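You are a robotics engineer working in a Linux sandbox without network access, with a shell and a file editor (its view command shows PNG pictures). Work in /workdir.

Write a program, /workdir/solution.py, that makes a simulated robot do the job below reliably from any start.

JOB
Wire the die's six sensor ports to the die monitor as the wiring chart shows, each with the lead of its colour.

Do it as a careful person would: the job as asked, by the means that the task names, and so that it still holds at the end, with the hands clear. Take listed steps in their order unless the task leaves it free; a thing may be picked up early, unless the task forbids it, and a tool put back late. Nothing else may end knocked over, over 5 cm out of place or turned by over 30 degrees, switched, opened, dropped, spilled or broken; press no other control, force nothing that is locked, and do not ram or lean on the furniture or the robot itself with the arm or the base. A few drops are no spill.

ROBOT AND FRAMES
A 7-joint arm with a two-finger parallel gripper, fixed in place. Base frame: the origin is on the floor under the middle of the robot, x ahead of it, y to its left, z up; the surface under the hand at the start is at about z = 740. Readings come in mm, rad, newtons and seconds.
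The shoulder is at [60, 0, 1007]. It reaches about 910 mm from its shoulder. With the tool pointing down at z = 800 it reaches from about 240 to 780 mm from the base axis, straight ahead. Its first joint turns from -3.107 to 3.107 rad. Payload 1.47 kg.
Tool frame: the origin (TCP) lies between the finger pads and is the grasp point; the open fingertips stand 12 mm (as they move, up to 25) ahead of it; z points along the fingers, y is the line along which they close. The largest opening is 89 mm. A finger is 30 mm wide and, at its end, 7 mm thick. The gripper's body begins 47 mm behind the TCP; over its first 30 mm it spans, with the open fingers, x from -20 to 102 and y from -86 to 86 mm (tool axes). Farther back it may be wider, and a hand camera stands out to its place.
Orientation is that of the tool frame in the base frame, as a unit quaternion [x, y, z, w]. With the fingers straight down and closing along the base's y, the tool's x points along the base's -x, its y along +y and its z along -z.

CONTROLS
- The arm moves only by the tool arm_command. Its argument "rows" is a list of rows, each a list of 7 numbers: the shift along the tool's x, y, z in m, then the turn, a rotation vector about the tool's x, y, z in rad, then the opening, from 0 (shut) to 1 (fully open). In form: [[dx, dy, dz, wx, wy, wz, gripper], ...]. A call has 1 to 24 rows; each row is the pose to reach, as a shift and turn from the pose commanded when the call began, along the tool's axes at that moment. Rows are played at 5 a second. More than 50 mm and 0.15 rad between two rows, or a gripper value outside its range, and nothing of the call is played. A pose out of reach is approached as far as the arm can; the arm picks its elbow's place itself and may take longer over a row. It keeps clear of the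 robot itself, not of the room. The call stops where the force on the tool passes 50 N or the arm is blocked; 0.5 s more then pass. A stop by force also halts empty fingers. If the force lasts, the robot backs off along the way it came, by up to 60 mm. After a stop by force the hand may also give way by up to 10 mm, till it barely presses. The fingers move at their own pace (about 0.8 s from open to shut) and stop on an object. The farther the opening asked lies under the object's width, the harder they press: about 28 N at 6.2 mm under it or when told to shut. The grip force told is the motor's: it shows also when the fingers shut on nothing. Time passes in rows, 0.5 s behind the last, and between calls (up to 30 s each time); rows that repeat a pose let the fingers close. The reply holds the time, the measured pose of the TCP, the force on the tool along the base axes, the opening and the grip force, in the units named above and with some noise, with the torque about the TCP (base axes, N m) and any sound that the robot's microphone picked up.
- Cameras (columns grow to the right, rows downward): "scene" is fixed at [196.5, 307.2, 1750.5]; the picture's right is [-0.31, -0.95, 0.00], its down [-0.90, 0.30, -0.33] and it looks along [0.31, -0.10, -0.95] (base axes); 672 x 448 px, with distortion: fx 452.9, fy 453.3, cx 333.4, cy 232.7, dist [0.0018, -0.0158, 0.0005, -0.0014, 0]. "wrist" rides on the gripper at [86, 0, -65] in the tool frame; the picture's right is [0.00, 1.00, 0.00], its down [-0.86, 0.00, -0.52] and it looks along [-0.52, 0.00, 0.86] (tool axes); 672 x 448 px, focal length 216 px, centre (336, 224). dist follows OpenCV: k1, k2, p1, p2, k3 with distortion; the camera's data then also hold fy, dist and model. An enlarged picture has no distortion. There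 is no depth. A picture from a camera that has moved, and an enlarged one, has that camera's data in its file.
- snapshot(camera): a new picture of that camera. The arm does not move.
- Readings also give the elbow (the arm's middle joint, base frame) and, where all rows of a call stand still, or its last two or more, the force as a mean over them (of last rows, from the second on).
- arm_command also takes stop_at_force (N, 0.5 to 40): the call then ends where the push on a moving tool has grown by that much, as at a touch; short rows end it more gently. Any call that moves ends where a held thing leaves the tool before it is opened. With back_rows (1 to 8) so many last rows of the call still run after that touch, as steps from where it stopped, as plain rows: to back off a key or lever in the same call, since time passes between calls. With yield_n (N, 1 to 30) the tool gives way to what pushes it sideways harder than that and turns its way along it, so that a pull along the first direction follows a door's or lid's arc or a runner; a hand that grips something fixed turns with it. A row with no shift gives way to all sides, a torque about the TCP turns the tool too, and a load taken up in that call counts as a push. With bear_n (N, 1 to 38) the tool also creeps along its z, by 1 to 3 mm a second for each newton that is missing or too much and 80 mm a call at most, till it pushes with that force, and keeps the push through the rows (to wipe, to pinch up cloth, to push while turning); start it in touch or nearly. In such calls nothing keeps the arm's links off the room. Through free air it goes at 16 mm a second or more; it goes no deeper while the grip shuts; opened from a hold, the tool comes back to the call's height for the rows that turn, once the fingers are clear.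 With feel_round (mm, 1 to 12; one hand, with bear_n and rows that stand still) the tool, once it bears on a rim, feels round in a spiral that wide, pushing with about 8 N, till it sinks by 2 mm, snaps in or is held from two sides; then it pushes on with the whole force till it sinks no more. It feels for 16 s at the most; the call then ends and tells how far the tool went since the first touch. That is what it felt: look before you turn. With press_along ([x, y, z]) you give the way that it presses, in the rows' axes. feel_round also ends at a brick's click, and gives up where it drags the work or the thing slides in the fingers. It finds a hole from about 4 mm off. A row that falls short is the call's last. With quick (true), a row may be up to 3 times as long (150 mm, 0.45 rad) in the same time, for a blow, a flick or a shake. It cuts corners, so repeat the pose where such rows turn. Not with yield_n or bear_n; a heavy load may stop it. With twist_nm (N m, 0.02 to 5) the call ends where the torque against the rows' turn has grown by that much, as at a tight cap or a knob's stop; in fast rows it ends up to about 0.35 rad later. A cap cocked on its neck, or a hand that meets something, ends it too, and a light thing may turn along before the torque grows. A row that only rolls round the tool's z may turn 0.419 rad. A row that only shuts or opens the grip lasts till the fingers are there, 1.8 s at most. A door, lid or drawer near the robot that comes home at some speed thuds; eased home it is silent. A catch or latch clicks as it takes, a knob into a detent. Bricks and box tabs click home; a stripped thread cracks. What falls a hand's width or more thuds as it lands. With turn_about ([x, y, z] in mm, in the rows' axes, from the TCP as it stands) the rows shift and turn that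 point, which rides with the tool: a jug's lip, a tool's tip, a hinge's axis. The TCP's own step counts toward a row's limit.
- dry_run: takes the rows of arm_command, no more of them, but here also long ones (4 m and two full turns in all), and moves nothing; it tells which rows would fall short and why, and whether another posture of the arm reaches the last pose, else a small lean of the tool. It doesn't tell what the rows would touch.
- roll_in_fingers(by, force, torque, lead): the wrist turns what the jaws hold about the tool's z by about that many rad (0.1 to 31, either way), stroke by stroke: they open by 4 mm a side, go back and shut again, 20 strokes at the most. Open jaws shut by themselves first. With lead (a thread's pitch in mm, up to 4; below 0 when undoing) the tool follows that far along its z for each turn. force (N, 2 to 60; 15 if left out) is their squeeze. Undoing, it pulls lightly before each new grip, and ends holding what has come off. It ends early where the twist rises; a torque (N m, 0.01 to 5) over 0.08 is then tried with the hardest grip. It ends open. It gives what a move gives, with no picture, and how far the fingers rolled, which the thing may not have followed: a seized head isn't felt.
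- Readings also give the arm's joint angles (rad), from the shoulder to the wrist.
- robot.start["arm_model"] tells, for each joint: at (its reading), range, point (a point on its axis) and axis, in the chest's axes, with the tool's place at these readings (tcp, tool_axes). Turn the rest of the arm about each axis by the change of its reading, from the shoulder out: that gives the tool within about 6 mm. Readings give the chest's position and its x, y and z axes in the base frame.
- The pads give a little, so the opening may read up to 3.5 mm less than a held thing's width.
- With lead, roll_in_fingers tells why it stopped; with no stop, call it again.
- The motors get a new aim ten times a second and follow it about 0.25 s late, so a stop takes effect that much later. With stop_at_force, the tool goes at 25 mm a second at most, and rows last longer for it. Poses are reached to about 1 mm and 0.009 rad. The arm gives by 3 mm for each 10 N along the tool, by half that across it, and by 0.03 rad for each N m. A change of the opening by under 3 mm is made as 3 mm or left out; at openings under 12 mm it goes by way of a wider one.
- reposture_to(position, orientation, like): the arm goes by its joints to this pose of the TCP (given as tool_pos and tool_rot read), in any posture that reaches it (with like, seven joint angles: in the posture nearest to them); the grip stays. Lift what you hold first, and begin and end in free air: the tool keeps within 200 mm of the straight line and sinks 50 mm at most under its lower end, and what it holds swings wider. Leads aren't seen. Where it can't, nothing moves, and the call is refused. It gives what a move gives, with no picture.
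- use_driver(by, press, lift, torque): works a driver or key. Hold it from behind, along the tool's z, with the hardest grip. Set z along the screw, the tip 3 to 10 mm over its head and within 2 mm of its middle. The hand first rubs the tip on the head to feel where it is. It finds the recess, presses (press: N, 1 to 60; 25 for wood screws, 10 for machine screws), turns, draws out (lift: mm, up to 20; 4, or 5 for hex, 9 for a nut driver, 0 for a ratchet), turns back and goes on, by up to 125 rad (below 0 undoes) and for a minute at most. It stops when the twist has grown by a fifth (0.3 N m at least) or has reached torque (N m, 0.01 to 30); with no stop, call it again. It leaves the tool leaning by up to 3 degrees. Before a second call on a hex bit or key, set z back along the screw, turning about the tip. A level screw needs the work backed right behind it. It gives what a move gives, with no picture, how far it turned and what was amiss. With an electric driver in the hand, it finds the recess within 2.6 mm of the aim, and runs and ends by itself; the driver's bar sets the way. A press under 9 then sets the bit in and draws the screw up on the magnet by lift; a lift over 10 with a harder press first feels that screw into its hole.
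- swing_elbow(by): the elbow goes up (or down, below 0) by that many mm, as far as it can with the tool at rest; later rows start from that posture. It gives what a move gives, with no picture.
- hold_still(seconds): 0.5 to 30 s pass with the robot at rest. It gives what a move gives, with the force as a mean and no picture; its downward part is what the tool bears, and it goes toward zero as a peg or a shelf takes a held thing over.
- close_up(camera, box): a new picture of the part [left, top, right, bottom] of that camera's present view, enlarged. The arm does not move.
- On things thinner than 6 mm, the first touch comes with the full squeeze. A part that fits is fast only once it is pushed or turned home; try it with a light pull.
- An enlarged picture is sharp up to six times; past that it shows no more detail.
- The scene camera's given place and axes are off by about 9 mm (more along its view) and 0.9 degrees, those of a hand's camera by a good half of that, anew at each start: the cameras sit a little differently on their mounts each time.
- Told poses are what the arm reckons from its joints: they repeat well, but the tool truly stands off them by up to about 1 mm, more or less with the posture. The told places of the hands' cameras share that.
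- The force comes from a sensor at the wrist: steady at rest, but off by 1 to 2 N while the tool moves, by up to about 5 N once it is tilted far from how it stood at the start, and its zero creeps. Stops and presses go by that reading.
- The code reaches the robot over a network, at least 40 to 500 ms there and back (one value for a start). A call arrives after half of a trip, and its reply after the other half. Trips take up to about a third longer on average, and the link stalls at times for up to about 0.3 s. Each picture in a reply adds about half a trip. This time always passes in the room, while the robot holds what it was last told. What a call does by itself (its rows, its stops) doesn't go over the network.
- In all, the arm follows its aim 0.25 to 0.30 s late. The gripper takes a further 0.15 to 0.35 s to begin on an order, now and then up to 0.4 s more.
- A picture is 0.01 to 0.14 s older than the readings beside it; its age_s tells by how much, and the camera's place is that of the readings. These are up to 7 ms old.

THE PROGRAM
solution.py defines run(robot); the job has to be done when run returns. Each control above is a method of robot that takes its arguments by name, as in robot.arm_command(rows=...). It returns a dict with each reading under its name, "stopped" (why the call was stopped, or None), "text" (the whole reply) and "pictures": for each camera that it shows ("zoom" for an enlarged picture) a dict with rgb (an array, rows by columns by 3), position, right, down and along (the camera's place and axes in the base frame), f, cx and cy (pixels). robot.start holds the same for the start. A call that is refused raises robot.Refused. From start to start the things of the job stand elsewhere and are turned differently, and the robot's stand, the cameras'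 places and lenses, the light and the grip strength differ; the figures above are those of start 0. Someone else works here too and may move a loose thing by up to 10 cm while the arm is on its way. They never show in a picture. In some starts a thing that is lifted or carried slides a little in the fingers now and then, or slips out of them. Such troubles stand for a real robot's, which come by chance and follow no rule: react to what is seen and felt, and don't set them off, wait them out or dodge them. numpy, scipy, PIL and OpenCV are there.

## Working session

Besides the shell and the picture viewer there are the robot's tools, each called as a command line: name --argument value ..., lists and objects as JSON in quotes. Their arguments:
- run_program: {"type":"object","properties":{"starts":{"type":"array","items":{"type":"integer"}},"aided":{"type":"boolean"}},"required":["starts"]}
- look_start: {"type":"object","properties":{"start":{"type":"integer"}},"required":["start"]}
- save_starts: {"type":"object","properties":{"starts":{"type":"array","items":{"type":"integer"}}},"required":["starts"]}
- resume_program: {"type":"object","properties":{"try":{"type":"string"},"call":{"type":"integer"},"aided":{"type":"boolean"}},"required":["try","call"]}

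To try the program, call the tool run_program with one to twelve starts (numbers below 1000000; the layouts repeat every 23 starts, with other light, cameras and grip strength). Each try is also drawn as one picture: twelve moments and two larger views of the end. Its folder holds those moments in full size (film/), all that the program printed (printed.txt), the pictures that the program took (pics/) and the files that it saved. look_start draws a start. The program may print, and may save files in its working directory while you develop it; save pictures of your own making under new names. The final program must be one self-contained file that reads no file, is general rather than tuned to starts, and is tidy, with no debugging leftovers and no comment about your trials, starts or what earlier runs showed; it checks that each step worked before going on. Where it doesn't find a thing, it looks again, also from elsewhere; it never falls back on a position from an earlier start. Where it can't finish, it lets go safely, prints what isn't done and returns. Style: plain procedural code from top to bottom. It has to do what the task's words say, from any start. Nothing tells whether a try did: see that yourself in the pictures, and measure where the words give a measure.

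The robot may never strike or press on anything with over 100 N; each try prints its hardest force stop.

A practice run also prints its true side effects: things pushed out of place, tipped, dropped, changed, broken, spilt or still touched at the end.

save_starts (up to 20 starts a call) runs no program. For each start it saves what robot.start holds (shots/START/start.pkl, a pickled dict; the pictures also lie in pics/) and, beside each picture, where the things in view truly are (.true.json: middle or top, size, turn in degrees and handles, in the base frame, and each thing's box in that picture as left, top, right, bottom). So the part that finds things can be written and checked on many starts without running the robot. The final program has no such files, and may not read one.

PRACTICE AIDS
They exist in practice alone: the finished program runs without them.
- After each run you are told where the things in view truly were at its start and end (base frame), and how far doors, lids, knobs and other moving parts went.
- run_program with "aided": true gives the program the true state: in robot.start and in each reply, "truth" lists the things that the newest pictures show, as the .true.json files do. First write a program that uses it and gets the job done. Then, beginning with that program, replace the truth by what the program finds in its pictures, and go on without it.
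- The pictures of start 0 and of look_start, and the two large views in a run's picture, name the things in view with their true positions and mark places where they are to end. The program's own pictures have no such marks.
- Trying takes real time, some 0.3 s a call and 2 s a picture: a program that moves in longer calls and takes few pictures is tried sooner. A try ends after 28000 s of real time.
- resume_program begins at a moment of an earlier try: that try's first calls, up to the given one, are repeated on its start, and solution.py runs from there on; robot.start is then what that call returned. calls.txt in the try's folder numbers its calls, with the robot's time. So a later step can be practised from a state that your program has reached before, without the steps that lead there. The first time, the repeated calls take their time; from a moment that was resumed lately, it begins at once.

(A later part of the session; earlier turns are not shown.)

View /workdir/pics/m3.png

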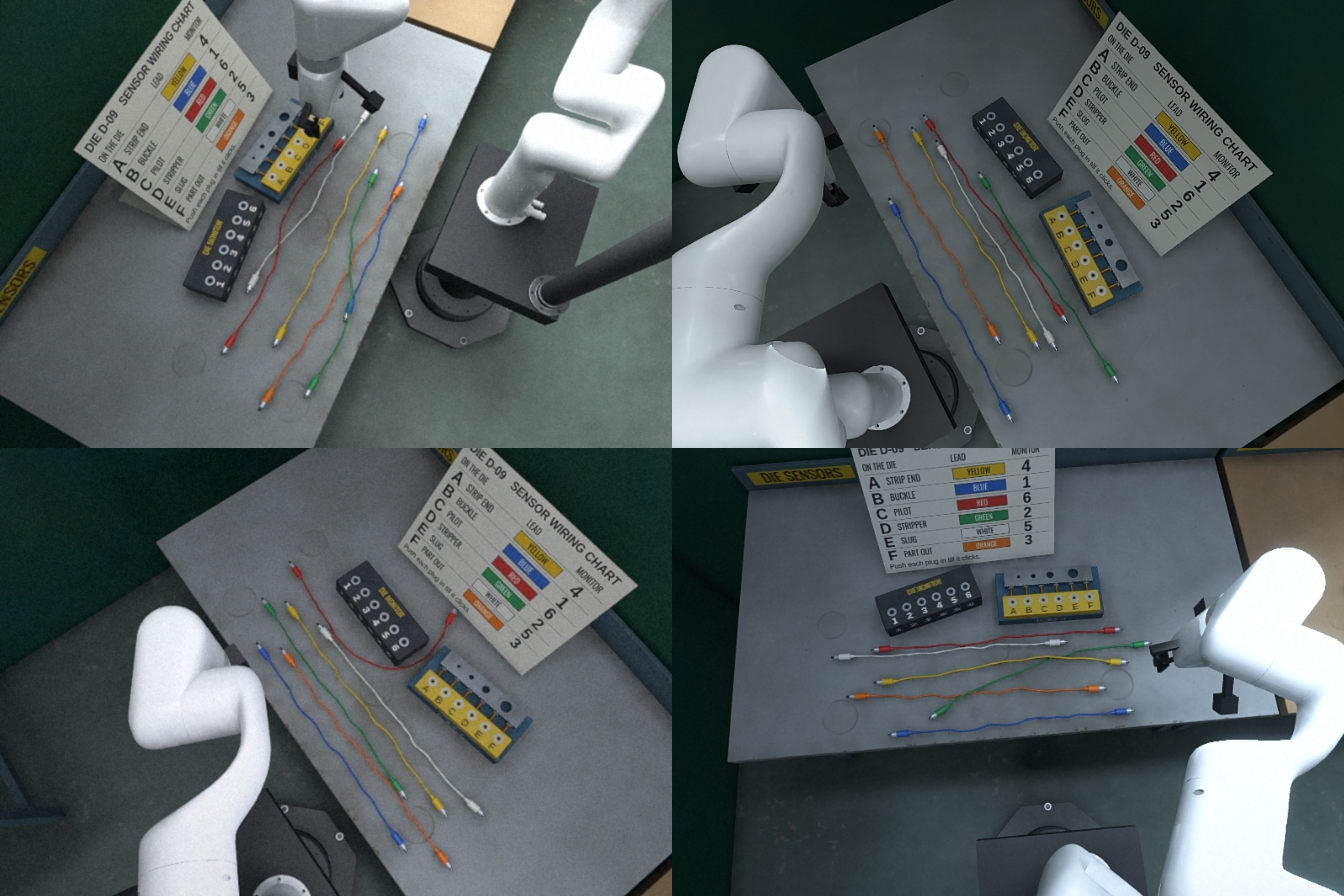

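View /workdir/pics/m4.png

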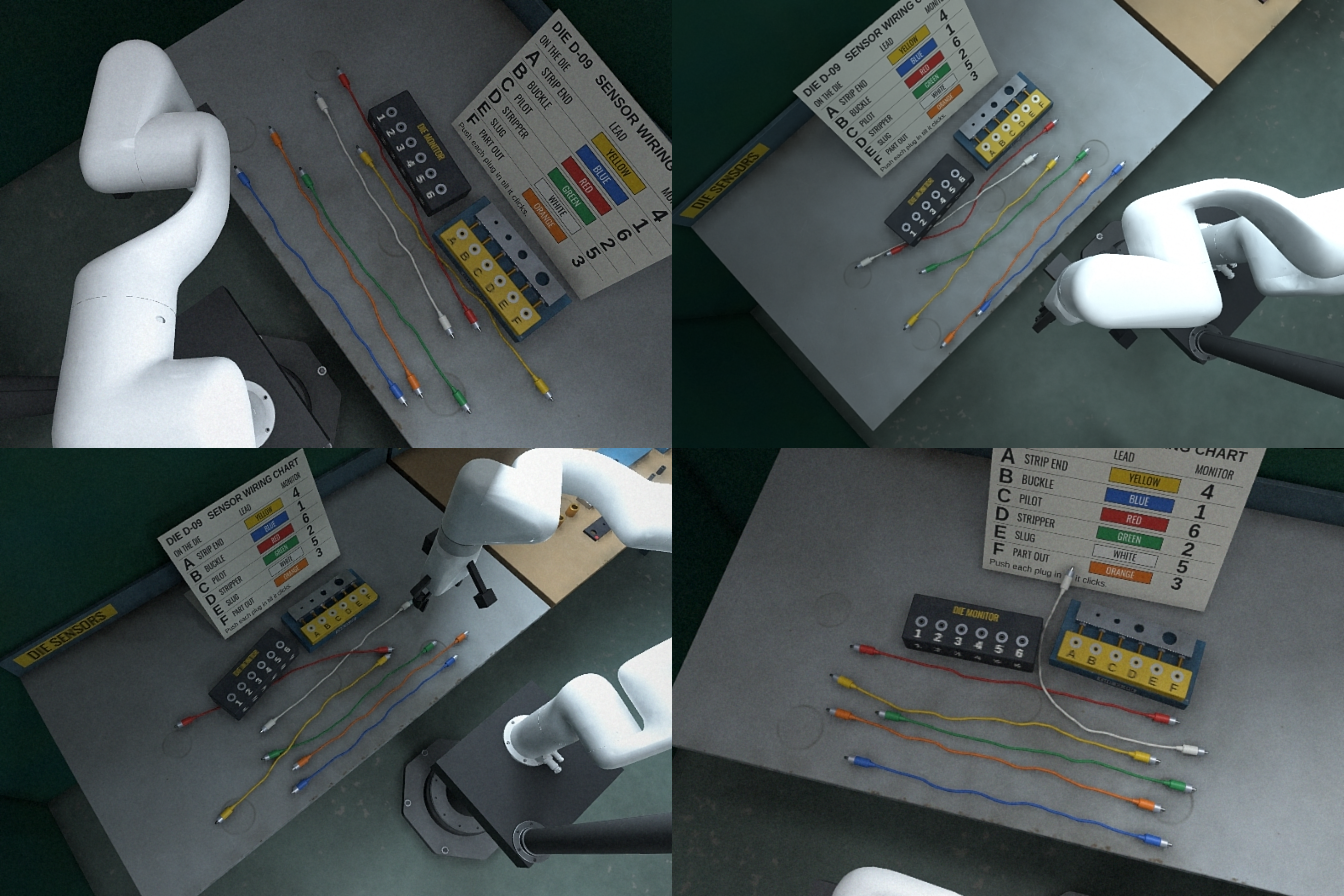

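View /workdir/pics/m5.png

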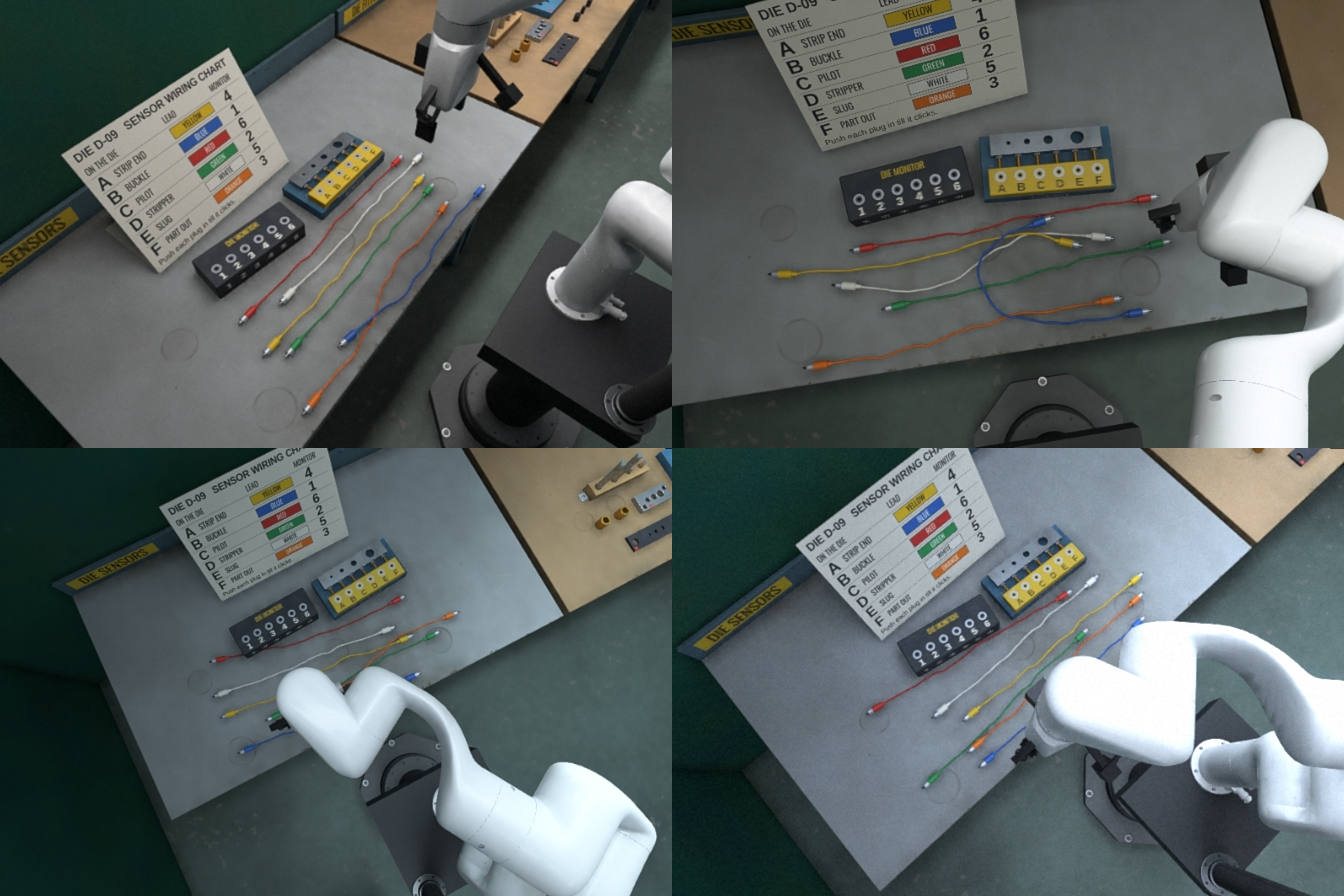

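```bash
mkdir -p /workdir/dev; cd /workdir; cat > dev/base.py <<'EOF'
import numpy as np, cv2, pickle, time
from scipy.spatial.transform import Rotation as Rot
S={}
def unit(v):
    v=np.asarray(v,float); return v/np.linalg.norm(v)
def note(r):
    S['r']=r; S['p']=np.array(r['tool_pos'],float); S['R']=Rot.from_quat(r['tool_rot']).as_matrix(); return r
def init(robot):
    S['robot']=robot; note(robot.start); S['cp']=S['p'].copy(); S['cR']=S['R'].copy(); S['g']=min(1,robot.start['width']/89); S['n']=0
def rows_to(p,R,g,step=45,turn=0.13):
    p0,R0=S['cp'],S['cR']
    d=R0.T@(np.asarray(p,float)-p0); w=Rot.from_matrix(R0.T@R).as_rotvec()
    n=max(1,int(np.ceil(max(np.linalg.norm(d)/step,np.linalg.norm(w)/turn))))
    return [[*(d*k/n/1000),*(w*k/n),g] for k in range(1,n+1)]
def move(p=None,R=None,g=None,step=45,turn=0.13,hold=0,**kw):
    p=S['cp'] if p is None else np.asarray(p,float); R=S['cR'] if R is None else R; g=S['g'] if g is None else g
    while True:
        rows=rows_to(p,R,g,step,turn); rows+= [rows[-1]]*hold
        part=rows[:24]
        r=note(S['robot'].arm_command(rows=[[float(x) for x in q] for q in part],**kw)); S['g']=g
        if r['stopped']:
            S['cp']=S['p'].copy(); S['cR']=S['R'].copy(); print('STOP',r['stopped']); return r
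        l=np.array(part[-1]); S['cp']=S['cp']+S['cR']@l[:3]*1000; S['cR']=S['cR']@Rot.from_rotvec(l[3:6]).as_matrix()
        if len(rows)<=24: return r
def frame(z,x):
    z=unit(z); x=np.asarray(x,float); x=unit(x-z*(x@z)); return np.column_stack([x,np.cross(z,x),z])
def save(name,pic):
    cv2.imwrite(name+'.png',pic['rgb'][:,:,::-1]); q=dict(pic); q['tool_pos']=S['p']; q['tool_R']=S['R']; pickle.dump(q,open(name+'.pkl','wb'))
def snap(cam): return S['robot'].snapshot(camera=cam)['pictures'][cam]
def proj(c,P):
    d=np.asarray(P,float)-c['position']; z=d@c['along']
    return np.stack([c['cx']+c['f']*(d@c['right'])/z,c['cy']+c['f']*(d@c['down'])/z],-1)
def ray(c,uv):
    uv=np.asarray(uv,float); return (uv[...,:1]-c['cx'])/c['f']*c['right']+(uv[...,1:]-c['cy'])/c['f']*c['down']+c['along']
def onz(c,uv,z):
    d=ray(c,uv); return c['position']+d*((z-c['position'][2])/d[...,2:])
def zoom(cam,c,P,k):
    u,v=proj(c,P); w,h=336/k,224/k; u=np.clip(u,w,672-w); v=np.clip(v,h,448-h)
    return S['robot'].close_up(camera=cam,box=[int(u-w),int(v-h),int(u+w),int(v+h)])['pictures']['zoom']
EOF
python3 -c "
import sys; sys.path.insert(0,'dev')
from base import *
c=pickle.load(open('shots/0/start.pkl','rb'))['pictures']['scene']
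for uv in [(243,165),(321,157),(355,146),(432,132)]: print(onz(c,uv,780))
"
cat dev/base.py > solution.py; cat >> solution.py <<'EOF'
def run(robot):
    init(robot)
    c=robot.start['pictures']['scene']
    save('s_mon',zoom('scene',c,[690,290,780],5)); save('s_die',zoom('scene',c,[680,50,780],5))
    D=frame([0,0,-1],[-1,0,0])
    t=time.time()
    r=move([590,290,900],D); print(r['text'],r.keys(),list(r['pictures']),time.time()-t)
    t=time.time(); c=snap('wrist'); print(time.time()-t); save('a0',c); z=zoom('wrist',c,[680,290,780],3); print({k:v for k,v in z.items() if k!='rgb'}); save('a1',z); save('a2',zoom('wrist',c,[680,290,780],6))
    move([590,50,900],D)
    c=snap('wrist'); save('b0',c); save('b1',zoom('wrist',c,[660,50,780],3)); save('b2',zoom('wrist',c,[660,50,780],6))
    move([470,-114,830],D)
    c=snap('wrist'); save('c0',c); save('c1',zoom('wrist',c,[430,-114,747],3)); save('c2',zoom('wrist',c,[517,-196,747],5))
    r=move(g=0.17,hold=5); print(r['text'])
    c=snap('wrist'); save('d0',c)
    c=snap('scene'); save('d1',zoom('scene',c,S['p']+[0,0,60],3))
EOF
```

```text
[744.00075049 354.53929491 780.        ]
[706.19759512 170.9854273  780.        ]
[708.95444302  83.5195309  780.        ]
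[ 686.6676612  -108.72186068  780.        ]
```

run_program --starts '[0]' --aided true

```text
start 0: the program ran to its end; ended at 18 s after 18 calls; force stops 0; side effects: none; picture: runs/003_start0/film.png
truly, at the start (base frame, mm): yellow lead middle [527.0, 75.0, 743.0]; yellow plug middle [537.0, 347.0, 747.0], turned -2.0 degrees; yellow plug middle [517.0, -196.0, 747.0], turned 178.0 degrees; blue lead middle [430.0, 137.0, 743.0]; blue plug middle [430.0, 389.0, 747.0], turned -180.0 degrees; blue plug middle [430.0, -114.0, 747.0], turned 0.0 degrees; red lead middle [655.0, 239.0, 743.0]; red plug middle [700.0, 507.0, 747.0], turned -10.0 degrees; red plug middle [608.0, -28.0, 747.0], turned 170.0 degrees; green lead middle [492.0, 265.0, 743.0]; green plug middle [482.0, 517.0, 747.0], turned 2.0 degrees; green plug middle [502.0, 14.0, 747.0], turned -177.0 degrees; white lead middle [590.0, 144.0, 743.0]; white plug middle [591.0, 396.0, 747.0], turned -1.0 degrees; white plug middle [589.0, -108.0, 747.0], turned -180.0 degrees; orange lead middle [476.0, 115.0, 743.0]
truly, at the end (base frame, mm): yellow lead middle [527.0, 75.0, 743.0]; yellow plug middle [537.0, 347.0, 747.0], turned -2.0 degrees; yellow plug middle [517.0, -196.0, 747.0], turned 178.0 degrees; blue lead middle [430.0, 137.0, 743.0]; blue plug middle [430.0, 389.0, 747.0], turned -180.0 degrees; blue plug middle [430.0, -114.0, 747.0], turned 0.0 degrees; red lead middle [655.0, 239.0, 743.0]; red plug middle [700.0, 507.0, 747.0], turned -10.0 degrees; red plug middle [608.0, -28.0, 747.0], turned 170.0 degrees; green lead middle [492.0, 265.0, 743.0]; green plug middle [482.0, 517.0, 747.0], turned 2.0 degrees; green plug middle [502.0, 14.0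, 747.0], turned -177.0 degrees; white lead middle [590.0, 144.0, 743.0]; white plug middle [591.0, 396.0, 747.0], turned -1.0 degrees; white plug middle [589.0, -108.0, 747.0], turned -180.0 degrees; orange lead middle [476.0, 115.0, 743.0]
time: 3.9
tool_pos: [590.0, 289.2, 899.8]
tool_rot: [0.001, 1.0, -0.002, 0.0]
contact_force: [0.1, -0.3, 0.0]
moment: [0.01, 0.02, 0.0]
width: 88.9
gripper_force: 0.1
joint angles: [-1.778, -1.159, 1.639, 1.463, 1.15, 1.553, 3.061]
elbow: [166.9, 252.8, 1120.7]
joints allow a turn about the tool's z of: [0.0, -6.283]
chest position: [-0.0, -0.1, 1007.1]
chest axes: [[1.0, 0.0001, 0.0001], [-0.0001, 1.0, 0.0001], [-0.0001, -0.0001, 1.0]] dict_keys(['stopped', 'text', 'time', 'tool_pos', 'tool_rot', 'contact_force', 'moment', 'width', 'gripper_force', 'joint angles', 'elbow', "joints allow a turn about the tool's z of", 'chest position', 'chest axes', 'truth', 'pictures']) [] 0.6703164577484131
0.37407827377319336
{'position': array([503.7, 291.1, 963.8]), 'right': array([-1.e-04,  1.e+00, -8.e-04]), 'down': array([8.561e-01, 5.000e-04, 5.169e-01]), 'along': array([ 5.169e-01, -7.000e-04, -8.561e-01]), 'f': 649.3, 'cx': 339.0, 'cy': 78.5, 'age_s': 0.043}
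time: 16.8
tool_pos: [470.3, -115.3, 830.3]
tool_rot: [0.001, 1.0, 0.0, 0.0]
contact_force: [0.2, -0.7, -0.4]
mean force: [0.03, 0.06, -0.07]
moment: [0.07, 0.03, 0.0]
width: 15.6
gripper_force: 0.0
joint angles: [-1.984, -1.052, 1.546, 2.286, 1.152, 1.257, 2.073]
elbow: [210.1, 211.0, 1153.0]
joints allow a turn about the tool's z of: [1.047, -5.76]
chest position: [0.2, -0.1, 1007.1]
chest axes: [[1.0, 0.0, -0.0001], [0.0, 1.0, 0.0001], [0.0001, -0.0001, 1.0]]
```

```bash
cd /workdir; ls -R runs/003_start0 | head -60; cat runs/003_start0/calls.txt; cat > dev/mont.py <<'EOF'
import sys,cv2,numpy as np
out=sys.argv[1]; cols=int(sys.argv[2]); sc=float(sys.argv[3])
ims=[cv2.imread(f) for f in sys.argv[4:]]
h,w=int(448*sc),int(672*sc)
ims=[cv2.resize(i,(w,h),interpolation=cv2.INTER_AREA) for i in ims]
while len(ims)%cols: ims.append(np.zeros_like(ims[0]))
cv2.imwrite(out,np.vstack([np.hstack(ims[i:i+cols]) for i in range(0,len(ims),cols)]))
EOF
d=runs/003_start0; f=$(dirname $(find $d -name a0.png)); python3 dev/mont.py pics/v.png 2 1 $f/{a0,a1,a2,b0,b1,b2}.png; python3 dev/mont.py pics/w.png 2 1 $f/{c0,c1,c2,d0,d1,s_die}.png
```

```text
runs/003_start0:
a0.pkl
a0.png
a1.pkl
a1.png
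a2.pkl
a2.png
b0.pkl
b0.png
b1.pkl
b1.png
b2.pkl
b2.png
c0.pkl
c0.png
c1.pkl
c1.png
c2.pkl
c2.png
calls.txt
d0.pkl
d0.png
d1.pkl
d1.png
film
film.png
pics
printed.txt
s_die.pkl
s_die.png
s_mon.pkl
s_mon.png
solution.py

runs/003_start0/film:
00_0s.png
01_0s.png
02_5s.png
03_5s.png
04_12s.png
05_12s.png
06_17s.png
07_17s.png
08_18s.png
09_18s.png
10_18s.png
11_18s.png

runs/003_start0/pics:
000_scene.json
000_scene.png
000_wrist.json
000_wrist.png
001_zoom.json
001_zoom.png
002_zoom.json
002_zoom.png
004_wrist.json
004_wrist.png
005_zoom.json
1 0.2 s close_up
2 0.7 s close_up
3 3.9 s arm_command
4 4.2 s snapshot
5 4.8 s close_up
6 5.2 s close_up
7 8.2 s arm_command
8 8.6 s snapshot
9 9.0 s close_up
10 9.5 s close_up
11 11.7 s arm_command
12 12.0 s snapshot
13 12.5 s close_up
14 13.0 s close_up
15 16.8 s arm_command
16 17.1 s snapshot
17 17.6 s snapshot
18 18.1 s close_up
```

View /workdir/pics/v.png

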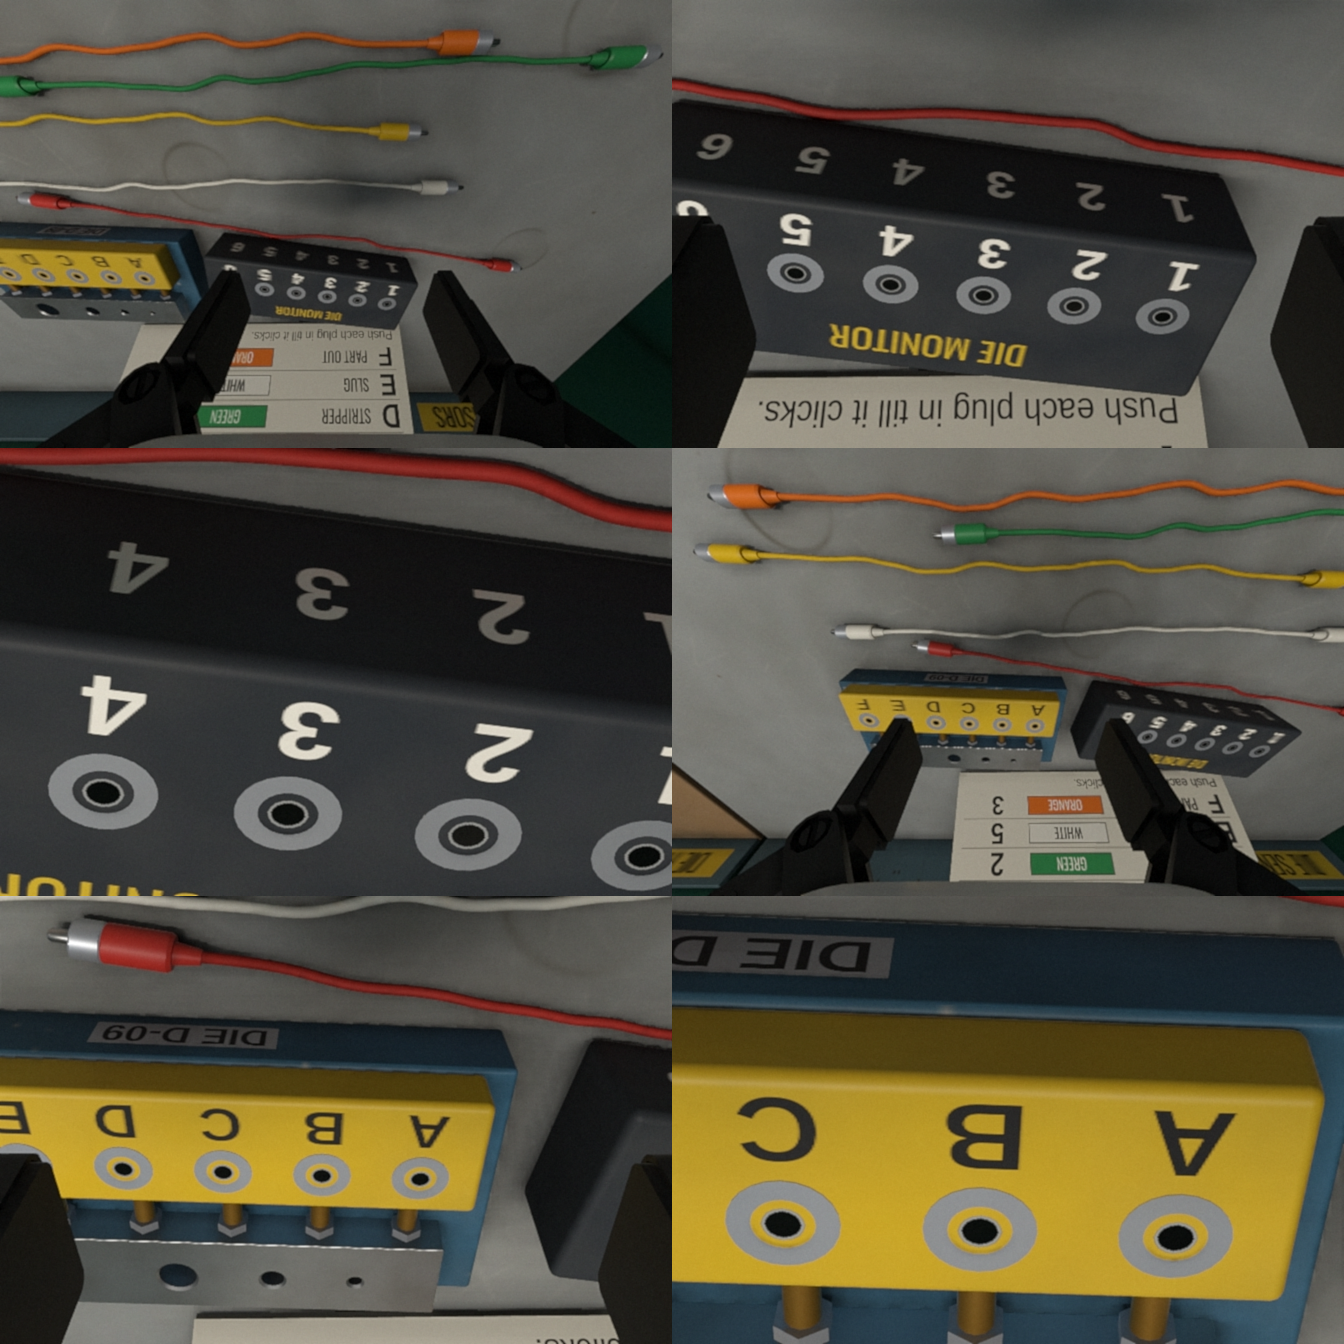

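View /workdir/pics/w.png

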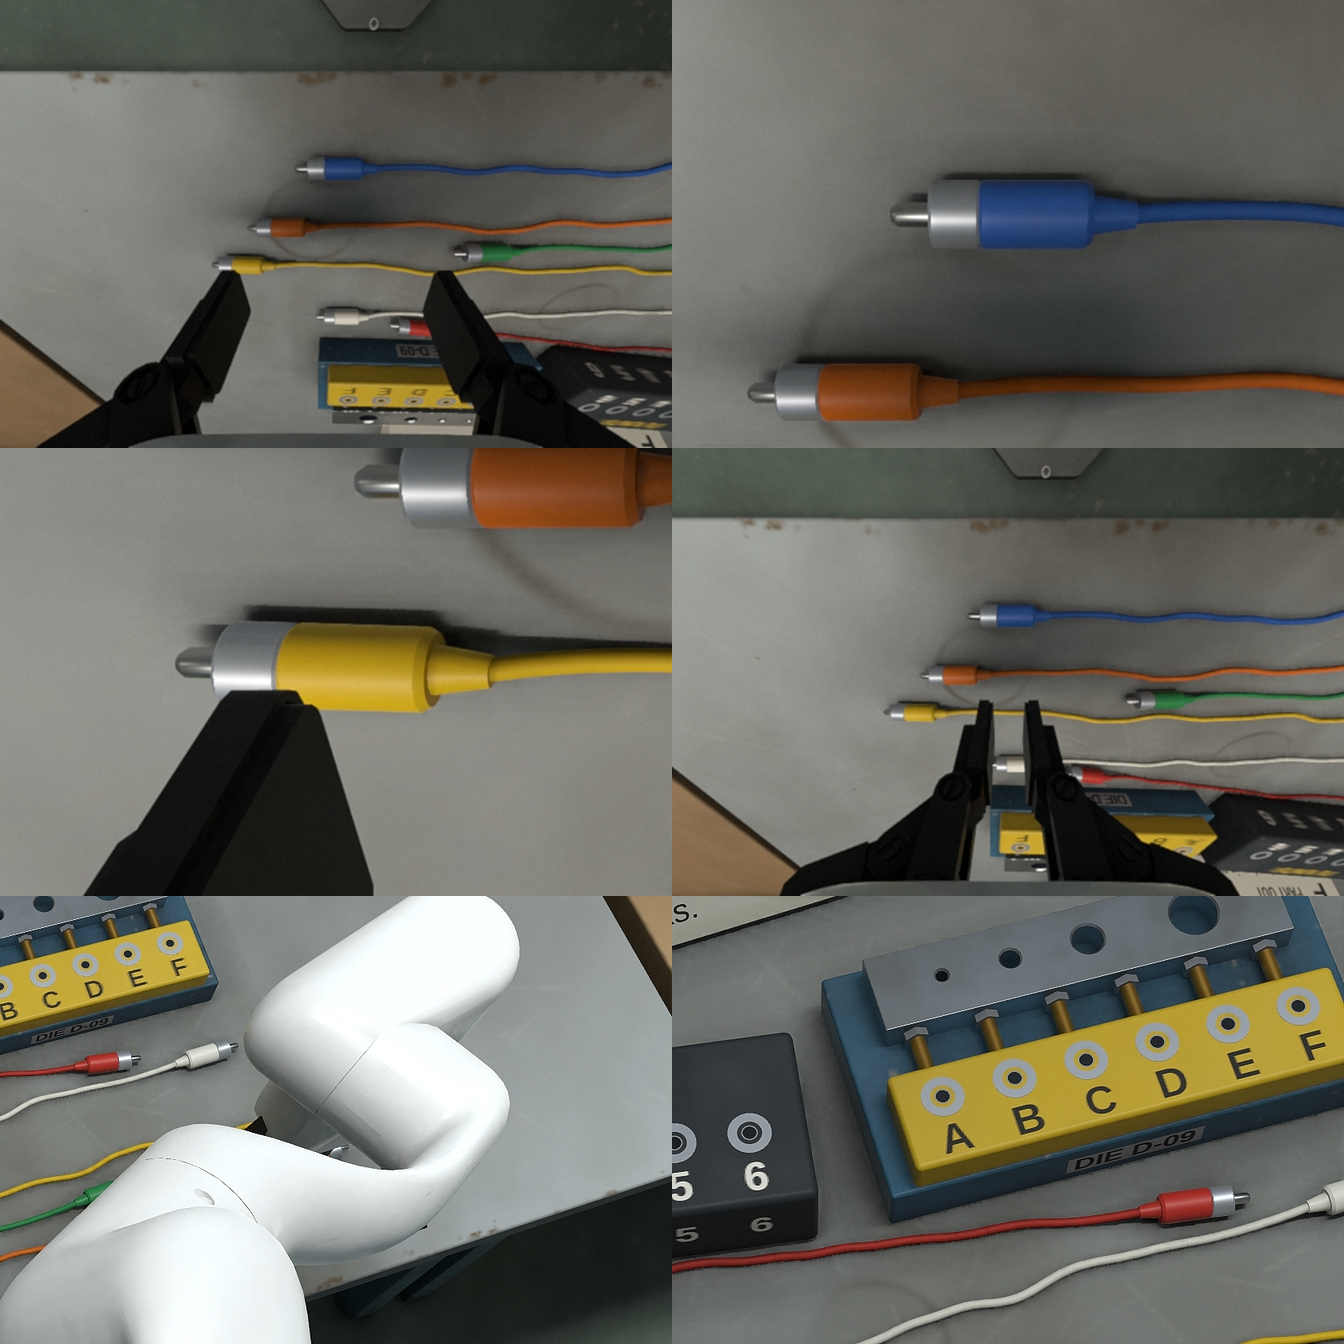

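```bash
cd /workdir; cat > dev/kin.py <<'EOF'
import numpy as np, pickle
from scipy.spatial.transform import Rotation as Rot
from scipy.optimize import least_squares
M=pickle.load(open('/workdir/shots/0/start.pkl','rb'))['arm_model']
def fk(q,m=M):
    R=np.eye(3); t=np.array([0,0,1007.]); pts=[]
    for a,p,ax,qq in zip(m['at'],m['point'],m['axis'],q):
        p=np.array(p); ax=np.array(ax)/np.linalg.norm(ax); pts.append(R@p+t)
        r=Rot.from_rotvec(ax*(qq-a)).as_matrix(); t=t+R@(p-r@p); R=R@r
    return R@np.array(m['tcp'])+t, R@np.array(m['tool_axes']).T, np.array(pts)
def ik(p,R,q0,w=0.02):
    lo,hi=np.array(M['range']).T
    def f(q):
        P,Q,_=fk(q); return np.r_[(P-p)/10,Rot.from_matrix(Q@R.T).as_rotvec()*30,w*(q-q0)]
    s=least_squares(f,np.clip(q0,lo+.01,hi-.01),bounds=(lo,hi)); return s.x,np.linalg.norm(s.fun[:6])
if __name__=='__main__':
    np.set_printoptions(precision=2,suppress=True)
    from base import frame
    print(fk(np.zeros(7)))
    print(fk([-1.778, -1.159, 1.639, 1.463, 1.15, 1.553, 3.061])[0])
    q0=np.array([0,0,0,2,0,1.2,0.])
    for name,p,z,x in [('look',[450,150,1000],[.52,0,-.86],[1,0,0]),('ins far',[740,350,815],[.97,0,-.26],[0,0,1]),('ins far',[700,-100,815],[.97,0,-.26],[0,0,1]),('ins near',[540,0,815],[.97,0,-.26],[0,0,1]),('ins near0',[540,0,815],[1,0,0],[0,0,1]),('ins near',[560,400,815],[.97,0,-.26],[0,0,1]),
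      ('pick',[260,-30,765],[0,-.26,-.97],[0,1,0]),('pick',[260,490,765],[0,.26,-.97],[0,-1,0]),('pick',[700,507,765],[0,.26,-.97],[0,-1,0]),('pick',[642,642,765],[0,.26,-.97],[0,-1,0]),('pick',[642,642,765],[0,.5,-.87],[0,-1,0]),('pick',[373,676,765],[0,.26,-.97],[0,-1,0]),('pick',[731,282,765],[.26,0,-.97],[-1,0,0])]:
        q,e=ik(np.array(p),frame(z,x),q0); print(name,p,q,round(e,3),fk(q)[2][3],fk(q)[2][5])
EOF
cd dev; python3 kin.py
```

```text
(array([ -41.12,   -0.03, 1889.22]), array([[-1., -0.,  0.],
       [ 0., -1., -0.],
       [ 0., -0.,  1.]]), array([[  60.  ,    0.  , 1007.  ],
       [  60.  ,    0.  , 1007.  ],
       [  60.01,   -0.02, 1299.97],
       [ 112.46,    0.01, 1299.99],
       [  34.97,    0.02, 1642.48],
       [  34.97,    0.02, 1642.48],
       [ -41.09,   -0.02, 1739.42]]))
[589.79 289.01 898.99]
look [450, 150, 1000] [ 0.07 -0.56  0.36  2.63 -0.05  0.54  0.47] 0.0 [ -53.95   11.3  1281.73] [ 264.12  115.92 1175.95]
ins far [740, 350, 815] [ 0.84  1.33 -0.17  1.12  1.16 -0.77 -0.56] 0.0 [ 264.84  215.07 1026.56] [484.99 390.52 816.67]
ins far [700, -100, 815] [-0.32  0.96  0.07  2.05 -0.28 -1.16 -0.01] 0.0 [ 317.    -81.5  1133.09] [441.97 -98.85 805.39]
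ins near [540, 0, 815] [ 0.    0.87  0.    2.59  0.   -1.64  0.  ] 0.0 [ 318.45    0.03 1154.63] [281.97   0.05 805.39]
ins near0 [540, 0, 815] [-0.96  1.54  0.78  2.48 -0.6  -1.66 -1.09] 0.0 [ 259.51 -219.19  979.76] [293.25  67.37 779.65]
ins near [560, 400, 815] [ 1.1   1.1  -0.06  1.63  1.22 -1.09 -0.38] 0.0 [ 191.82  252.48 1093.43] [303.37 428.19 810.61]
pick [260, -30, 765] [ 0.07 -0.43 -0.13  3.15 -0.69  0.51 -0.99] 0.0 [ -14.48  -12.26 1294.92] [ 196.23   -6.21 1014.08]
pick [260, 490, 765] [ 1.3   0.43 -0.1   2.21  0.49  0.29  2.33] 0.0 [ 110.5   161.66 1251.76] [204.68 375.72 989.82]
pick [700, 507, 765] [ 0.57  1.43  0.22  0.4  -0.    1.08  2.16] 4.372 [303.36 171.03 996.24] [590.47 372.8  983.56]
pick [642, 642, 765] [ 0.76  1.45  0.19  0.4  -0.    0.97  2.33] 7.9 [268.98 211.38 991.66] [515.53 460.76 973.55]
pick [642, 642, 765] [ 0.68  1.5   0.41  0.4  -0.    0.83  2.21] 5.201 [276.28 202.65 979.64] [531.44 441.72 947.36]
pick [373, 676, 765] [ 1.19  1.08 -0.14  1.05  0.32  0.8   2.51] 0.0 [ 172.    259.39 1100.65] [328.   552.91 987.46]
pick [731, 282, 765] [ 1.08  1.57 -1.5   1.15  1.57  1.24  3.05] 0.367 [ 245.12  233.05 1003.12] [591.85 284.9  983.31]
```

```bash
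cd /workdir; cat dev/base.py > solution.py; cat >> solution.py <<'EOF'
CAM=np.array([86,0,-65.])
def look_pose(cam_at,target,up=(1,0,0)):
    a=unit(np.asarray(target,float)-cam_at); up=np.asarray(up,float); u=unit(up-a*(up@a))
    s,c=0.5168,0.8561
    R=frame(c*a+s*u,-s*a+c*u)
    return np.asarray(cam_at,float)-R@CAM,R
def run(robot):
    init(robot)
    p,R=look_pose([450,170,1200],[450,170,740])
    r=note(robot.reposture_to(position=list(p),orientation=list(Rot.from_matrix(R).as_quat()),like=[0.3,-0.5,0,2.2,0,0.8,0.3])); print(r['text'])
    S['cp']=S['p'].copy(); S['cR']=S['R'].copy()
    c=snap('wrist'); save('o0',c)
    save('o1',zoom('wrist',c,[640,170,790],2.5))
    save('o2',zoom('wrist',c,[800,170,850],3))
    c=snap('scene'); save('s0',c)
    k=0
    for cam,t,up in [([560,300,1000],[640,300,790],(1,0,0)),([560,40,1000],[640,40,790],(1,0,0)),([480,170,1000],[640,170,790],(1,0,0)),([560,300,980],[640,170,790],(1,-.8,0)),([560,40,980],[640,170,790],(1,.8,0)),([560,170,1080],[820,170,880],(0,0,1))]:
        p,R=look_pose(cam,t,up); r=move(p,R); print(r['joint angles'],S['p']-p)
        c=snap('wrist'); save(f'v{k}',c); save(f'z{k}',zoom('wrist',c,t,2)); k+=1
EOF
```

```text
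(no output)
```

run_program --starts '[8]'

```text
start 8: the program ran to its end; ended at 26 s after 23 calls; force stops 0; side effects: none; picture: runs/004_start8/film.png
truly, at the start (base frame, mm): yellow lead middle [486.0, 180.0, 743.0]; yellow plug middle [486.0, 452.0, 747.0], turned 0.0 degrees; yellow plug middle [486.0, -92.0, 747.0], turned -180.0 degrees; blue lead middle [365.0, 168.0, 743.0]; blue plug middle [367.0, 420.0, 747.0], turned 180.0 degrees; blue plug middle [364.0, -84.0, 747.0], turned -1.0 degrees; red lead middle [570.0, 152.0, 743.0]; red plug middle [578.0, 424.0, 747.0], turned -2.0 degrees; red plug middle [559.0, -119.0, 747.0], turned 178.0 degrees; green lead middle [450.0, 169.0, 743.0]; green plug middle [449.0, 420.0, 747.0], turned 0.0 degrees; green plug middle [450.0, -83.0, 747.0], turned -179.0 degrees; white lead middle [550.0, 301.0, 743.0]; white plug middle [562.0, 553.0, 747.0], turned -3.0 degrees; white plug middle [538.0, 50.0, 747.0], turned 178.0 degrees; orange lead middle [420.0, 222.0, 743.0]
truly, at the end (base frame, mm): yellow lead middle [486.0, 180.0, 743.0]; yellow plug middle [486.0, 452.0, 747.0], turned 0.0 degrees; blue lead middle [365.0, 168.0, 743.0]; blue plug middle [367.0, 420.0, 747.0], turned 180.0 degrees; blue plug middle [364.0, -84.0, 747.0], turned -1.0 degrees; red lead middle [570.0, 152.0, 743.0]; red plug middle [578.0, 424.0, 747.0], turned -2.0 degrees; red plug middle [559.0, -119.0, 747.0], turned 178.0 degrees; green lead middle [450.0, 169.0, 743.0]; green plug middle [449.0, 420.0, 747.0], turned 0.0 degrees; green plug middle [450.0, -83.0, 747.0], turned -179.0 degrees; white lead middle [550.0, 301.0, 743.0]; white plug middle [562.0, 553.0, 747.0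], turned -3.0 degrees; orange lead middle [420.0, 222.0, 743.0]; orange plug middle [428.0, 493.0, 747.0], turned -2.0 degrees; orange plug middle [411.0, -50.0, 747.0], turned 178.0 degrees
time: 4.2
tool_pos: [410.0, 169.6, 1099.6]
tool_rot: [0.963, -0.001, 0.269, 0.001]
contact_force: [0.1, 0.3, -0.1]
moment: [-0.03, 0.01, -0.02]
width: 88.7
gripper_force: 0.0
joint angles: [0.274, -0.695, 0.244, 2.438, -0.126, 0.904, 0.557]
elbow: [-86.9, -28.0, 1265.2]
chest position: [0.0, -0.2, 1007.0]
chest axes: [[1.0, 0.0, 0.0], [0.0, 1.0, 0.0], [0.0, 0.0, 1.0]]
[-0.394, 0.469, 1.133, 2.201, -1.862, 0.833, 2.049] [-0.62205206  1.2         0.28607935]
[-1.183, 0.061, 1.229, 2.377, -2.784, 0.175, 2.773] [-0.32205206  0.9        -0.61392065]
[-0.756, -0.168, 1.286, 2.618, -2.396, 0.641, 2.878] [-0.4166054  1.1       -0.0221715]
[0.131, 0.836, 0.955, 1.817, -1.679, 1.827, 2.135] [-0.74441354  1.2126426  -0.49316308]
[-1.421, 1.251, 1.325, 2.143, -3.074, -0.122, 1.89] [-0.14441354  0.8873574   0.10683692]
[-1.086, 1.079, 1.581, 2.485, -2.794, 1.309, 1.936] [0.07325178 0.4        0.25803108]
```

```bash
cd /workdir; f=runs/004_start8; python3 dev/mont.py pics/v.png 2 1 $f/{o0,o1,o2,z0,z2,v5}.png
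```

```text
(no output)
```

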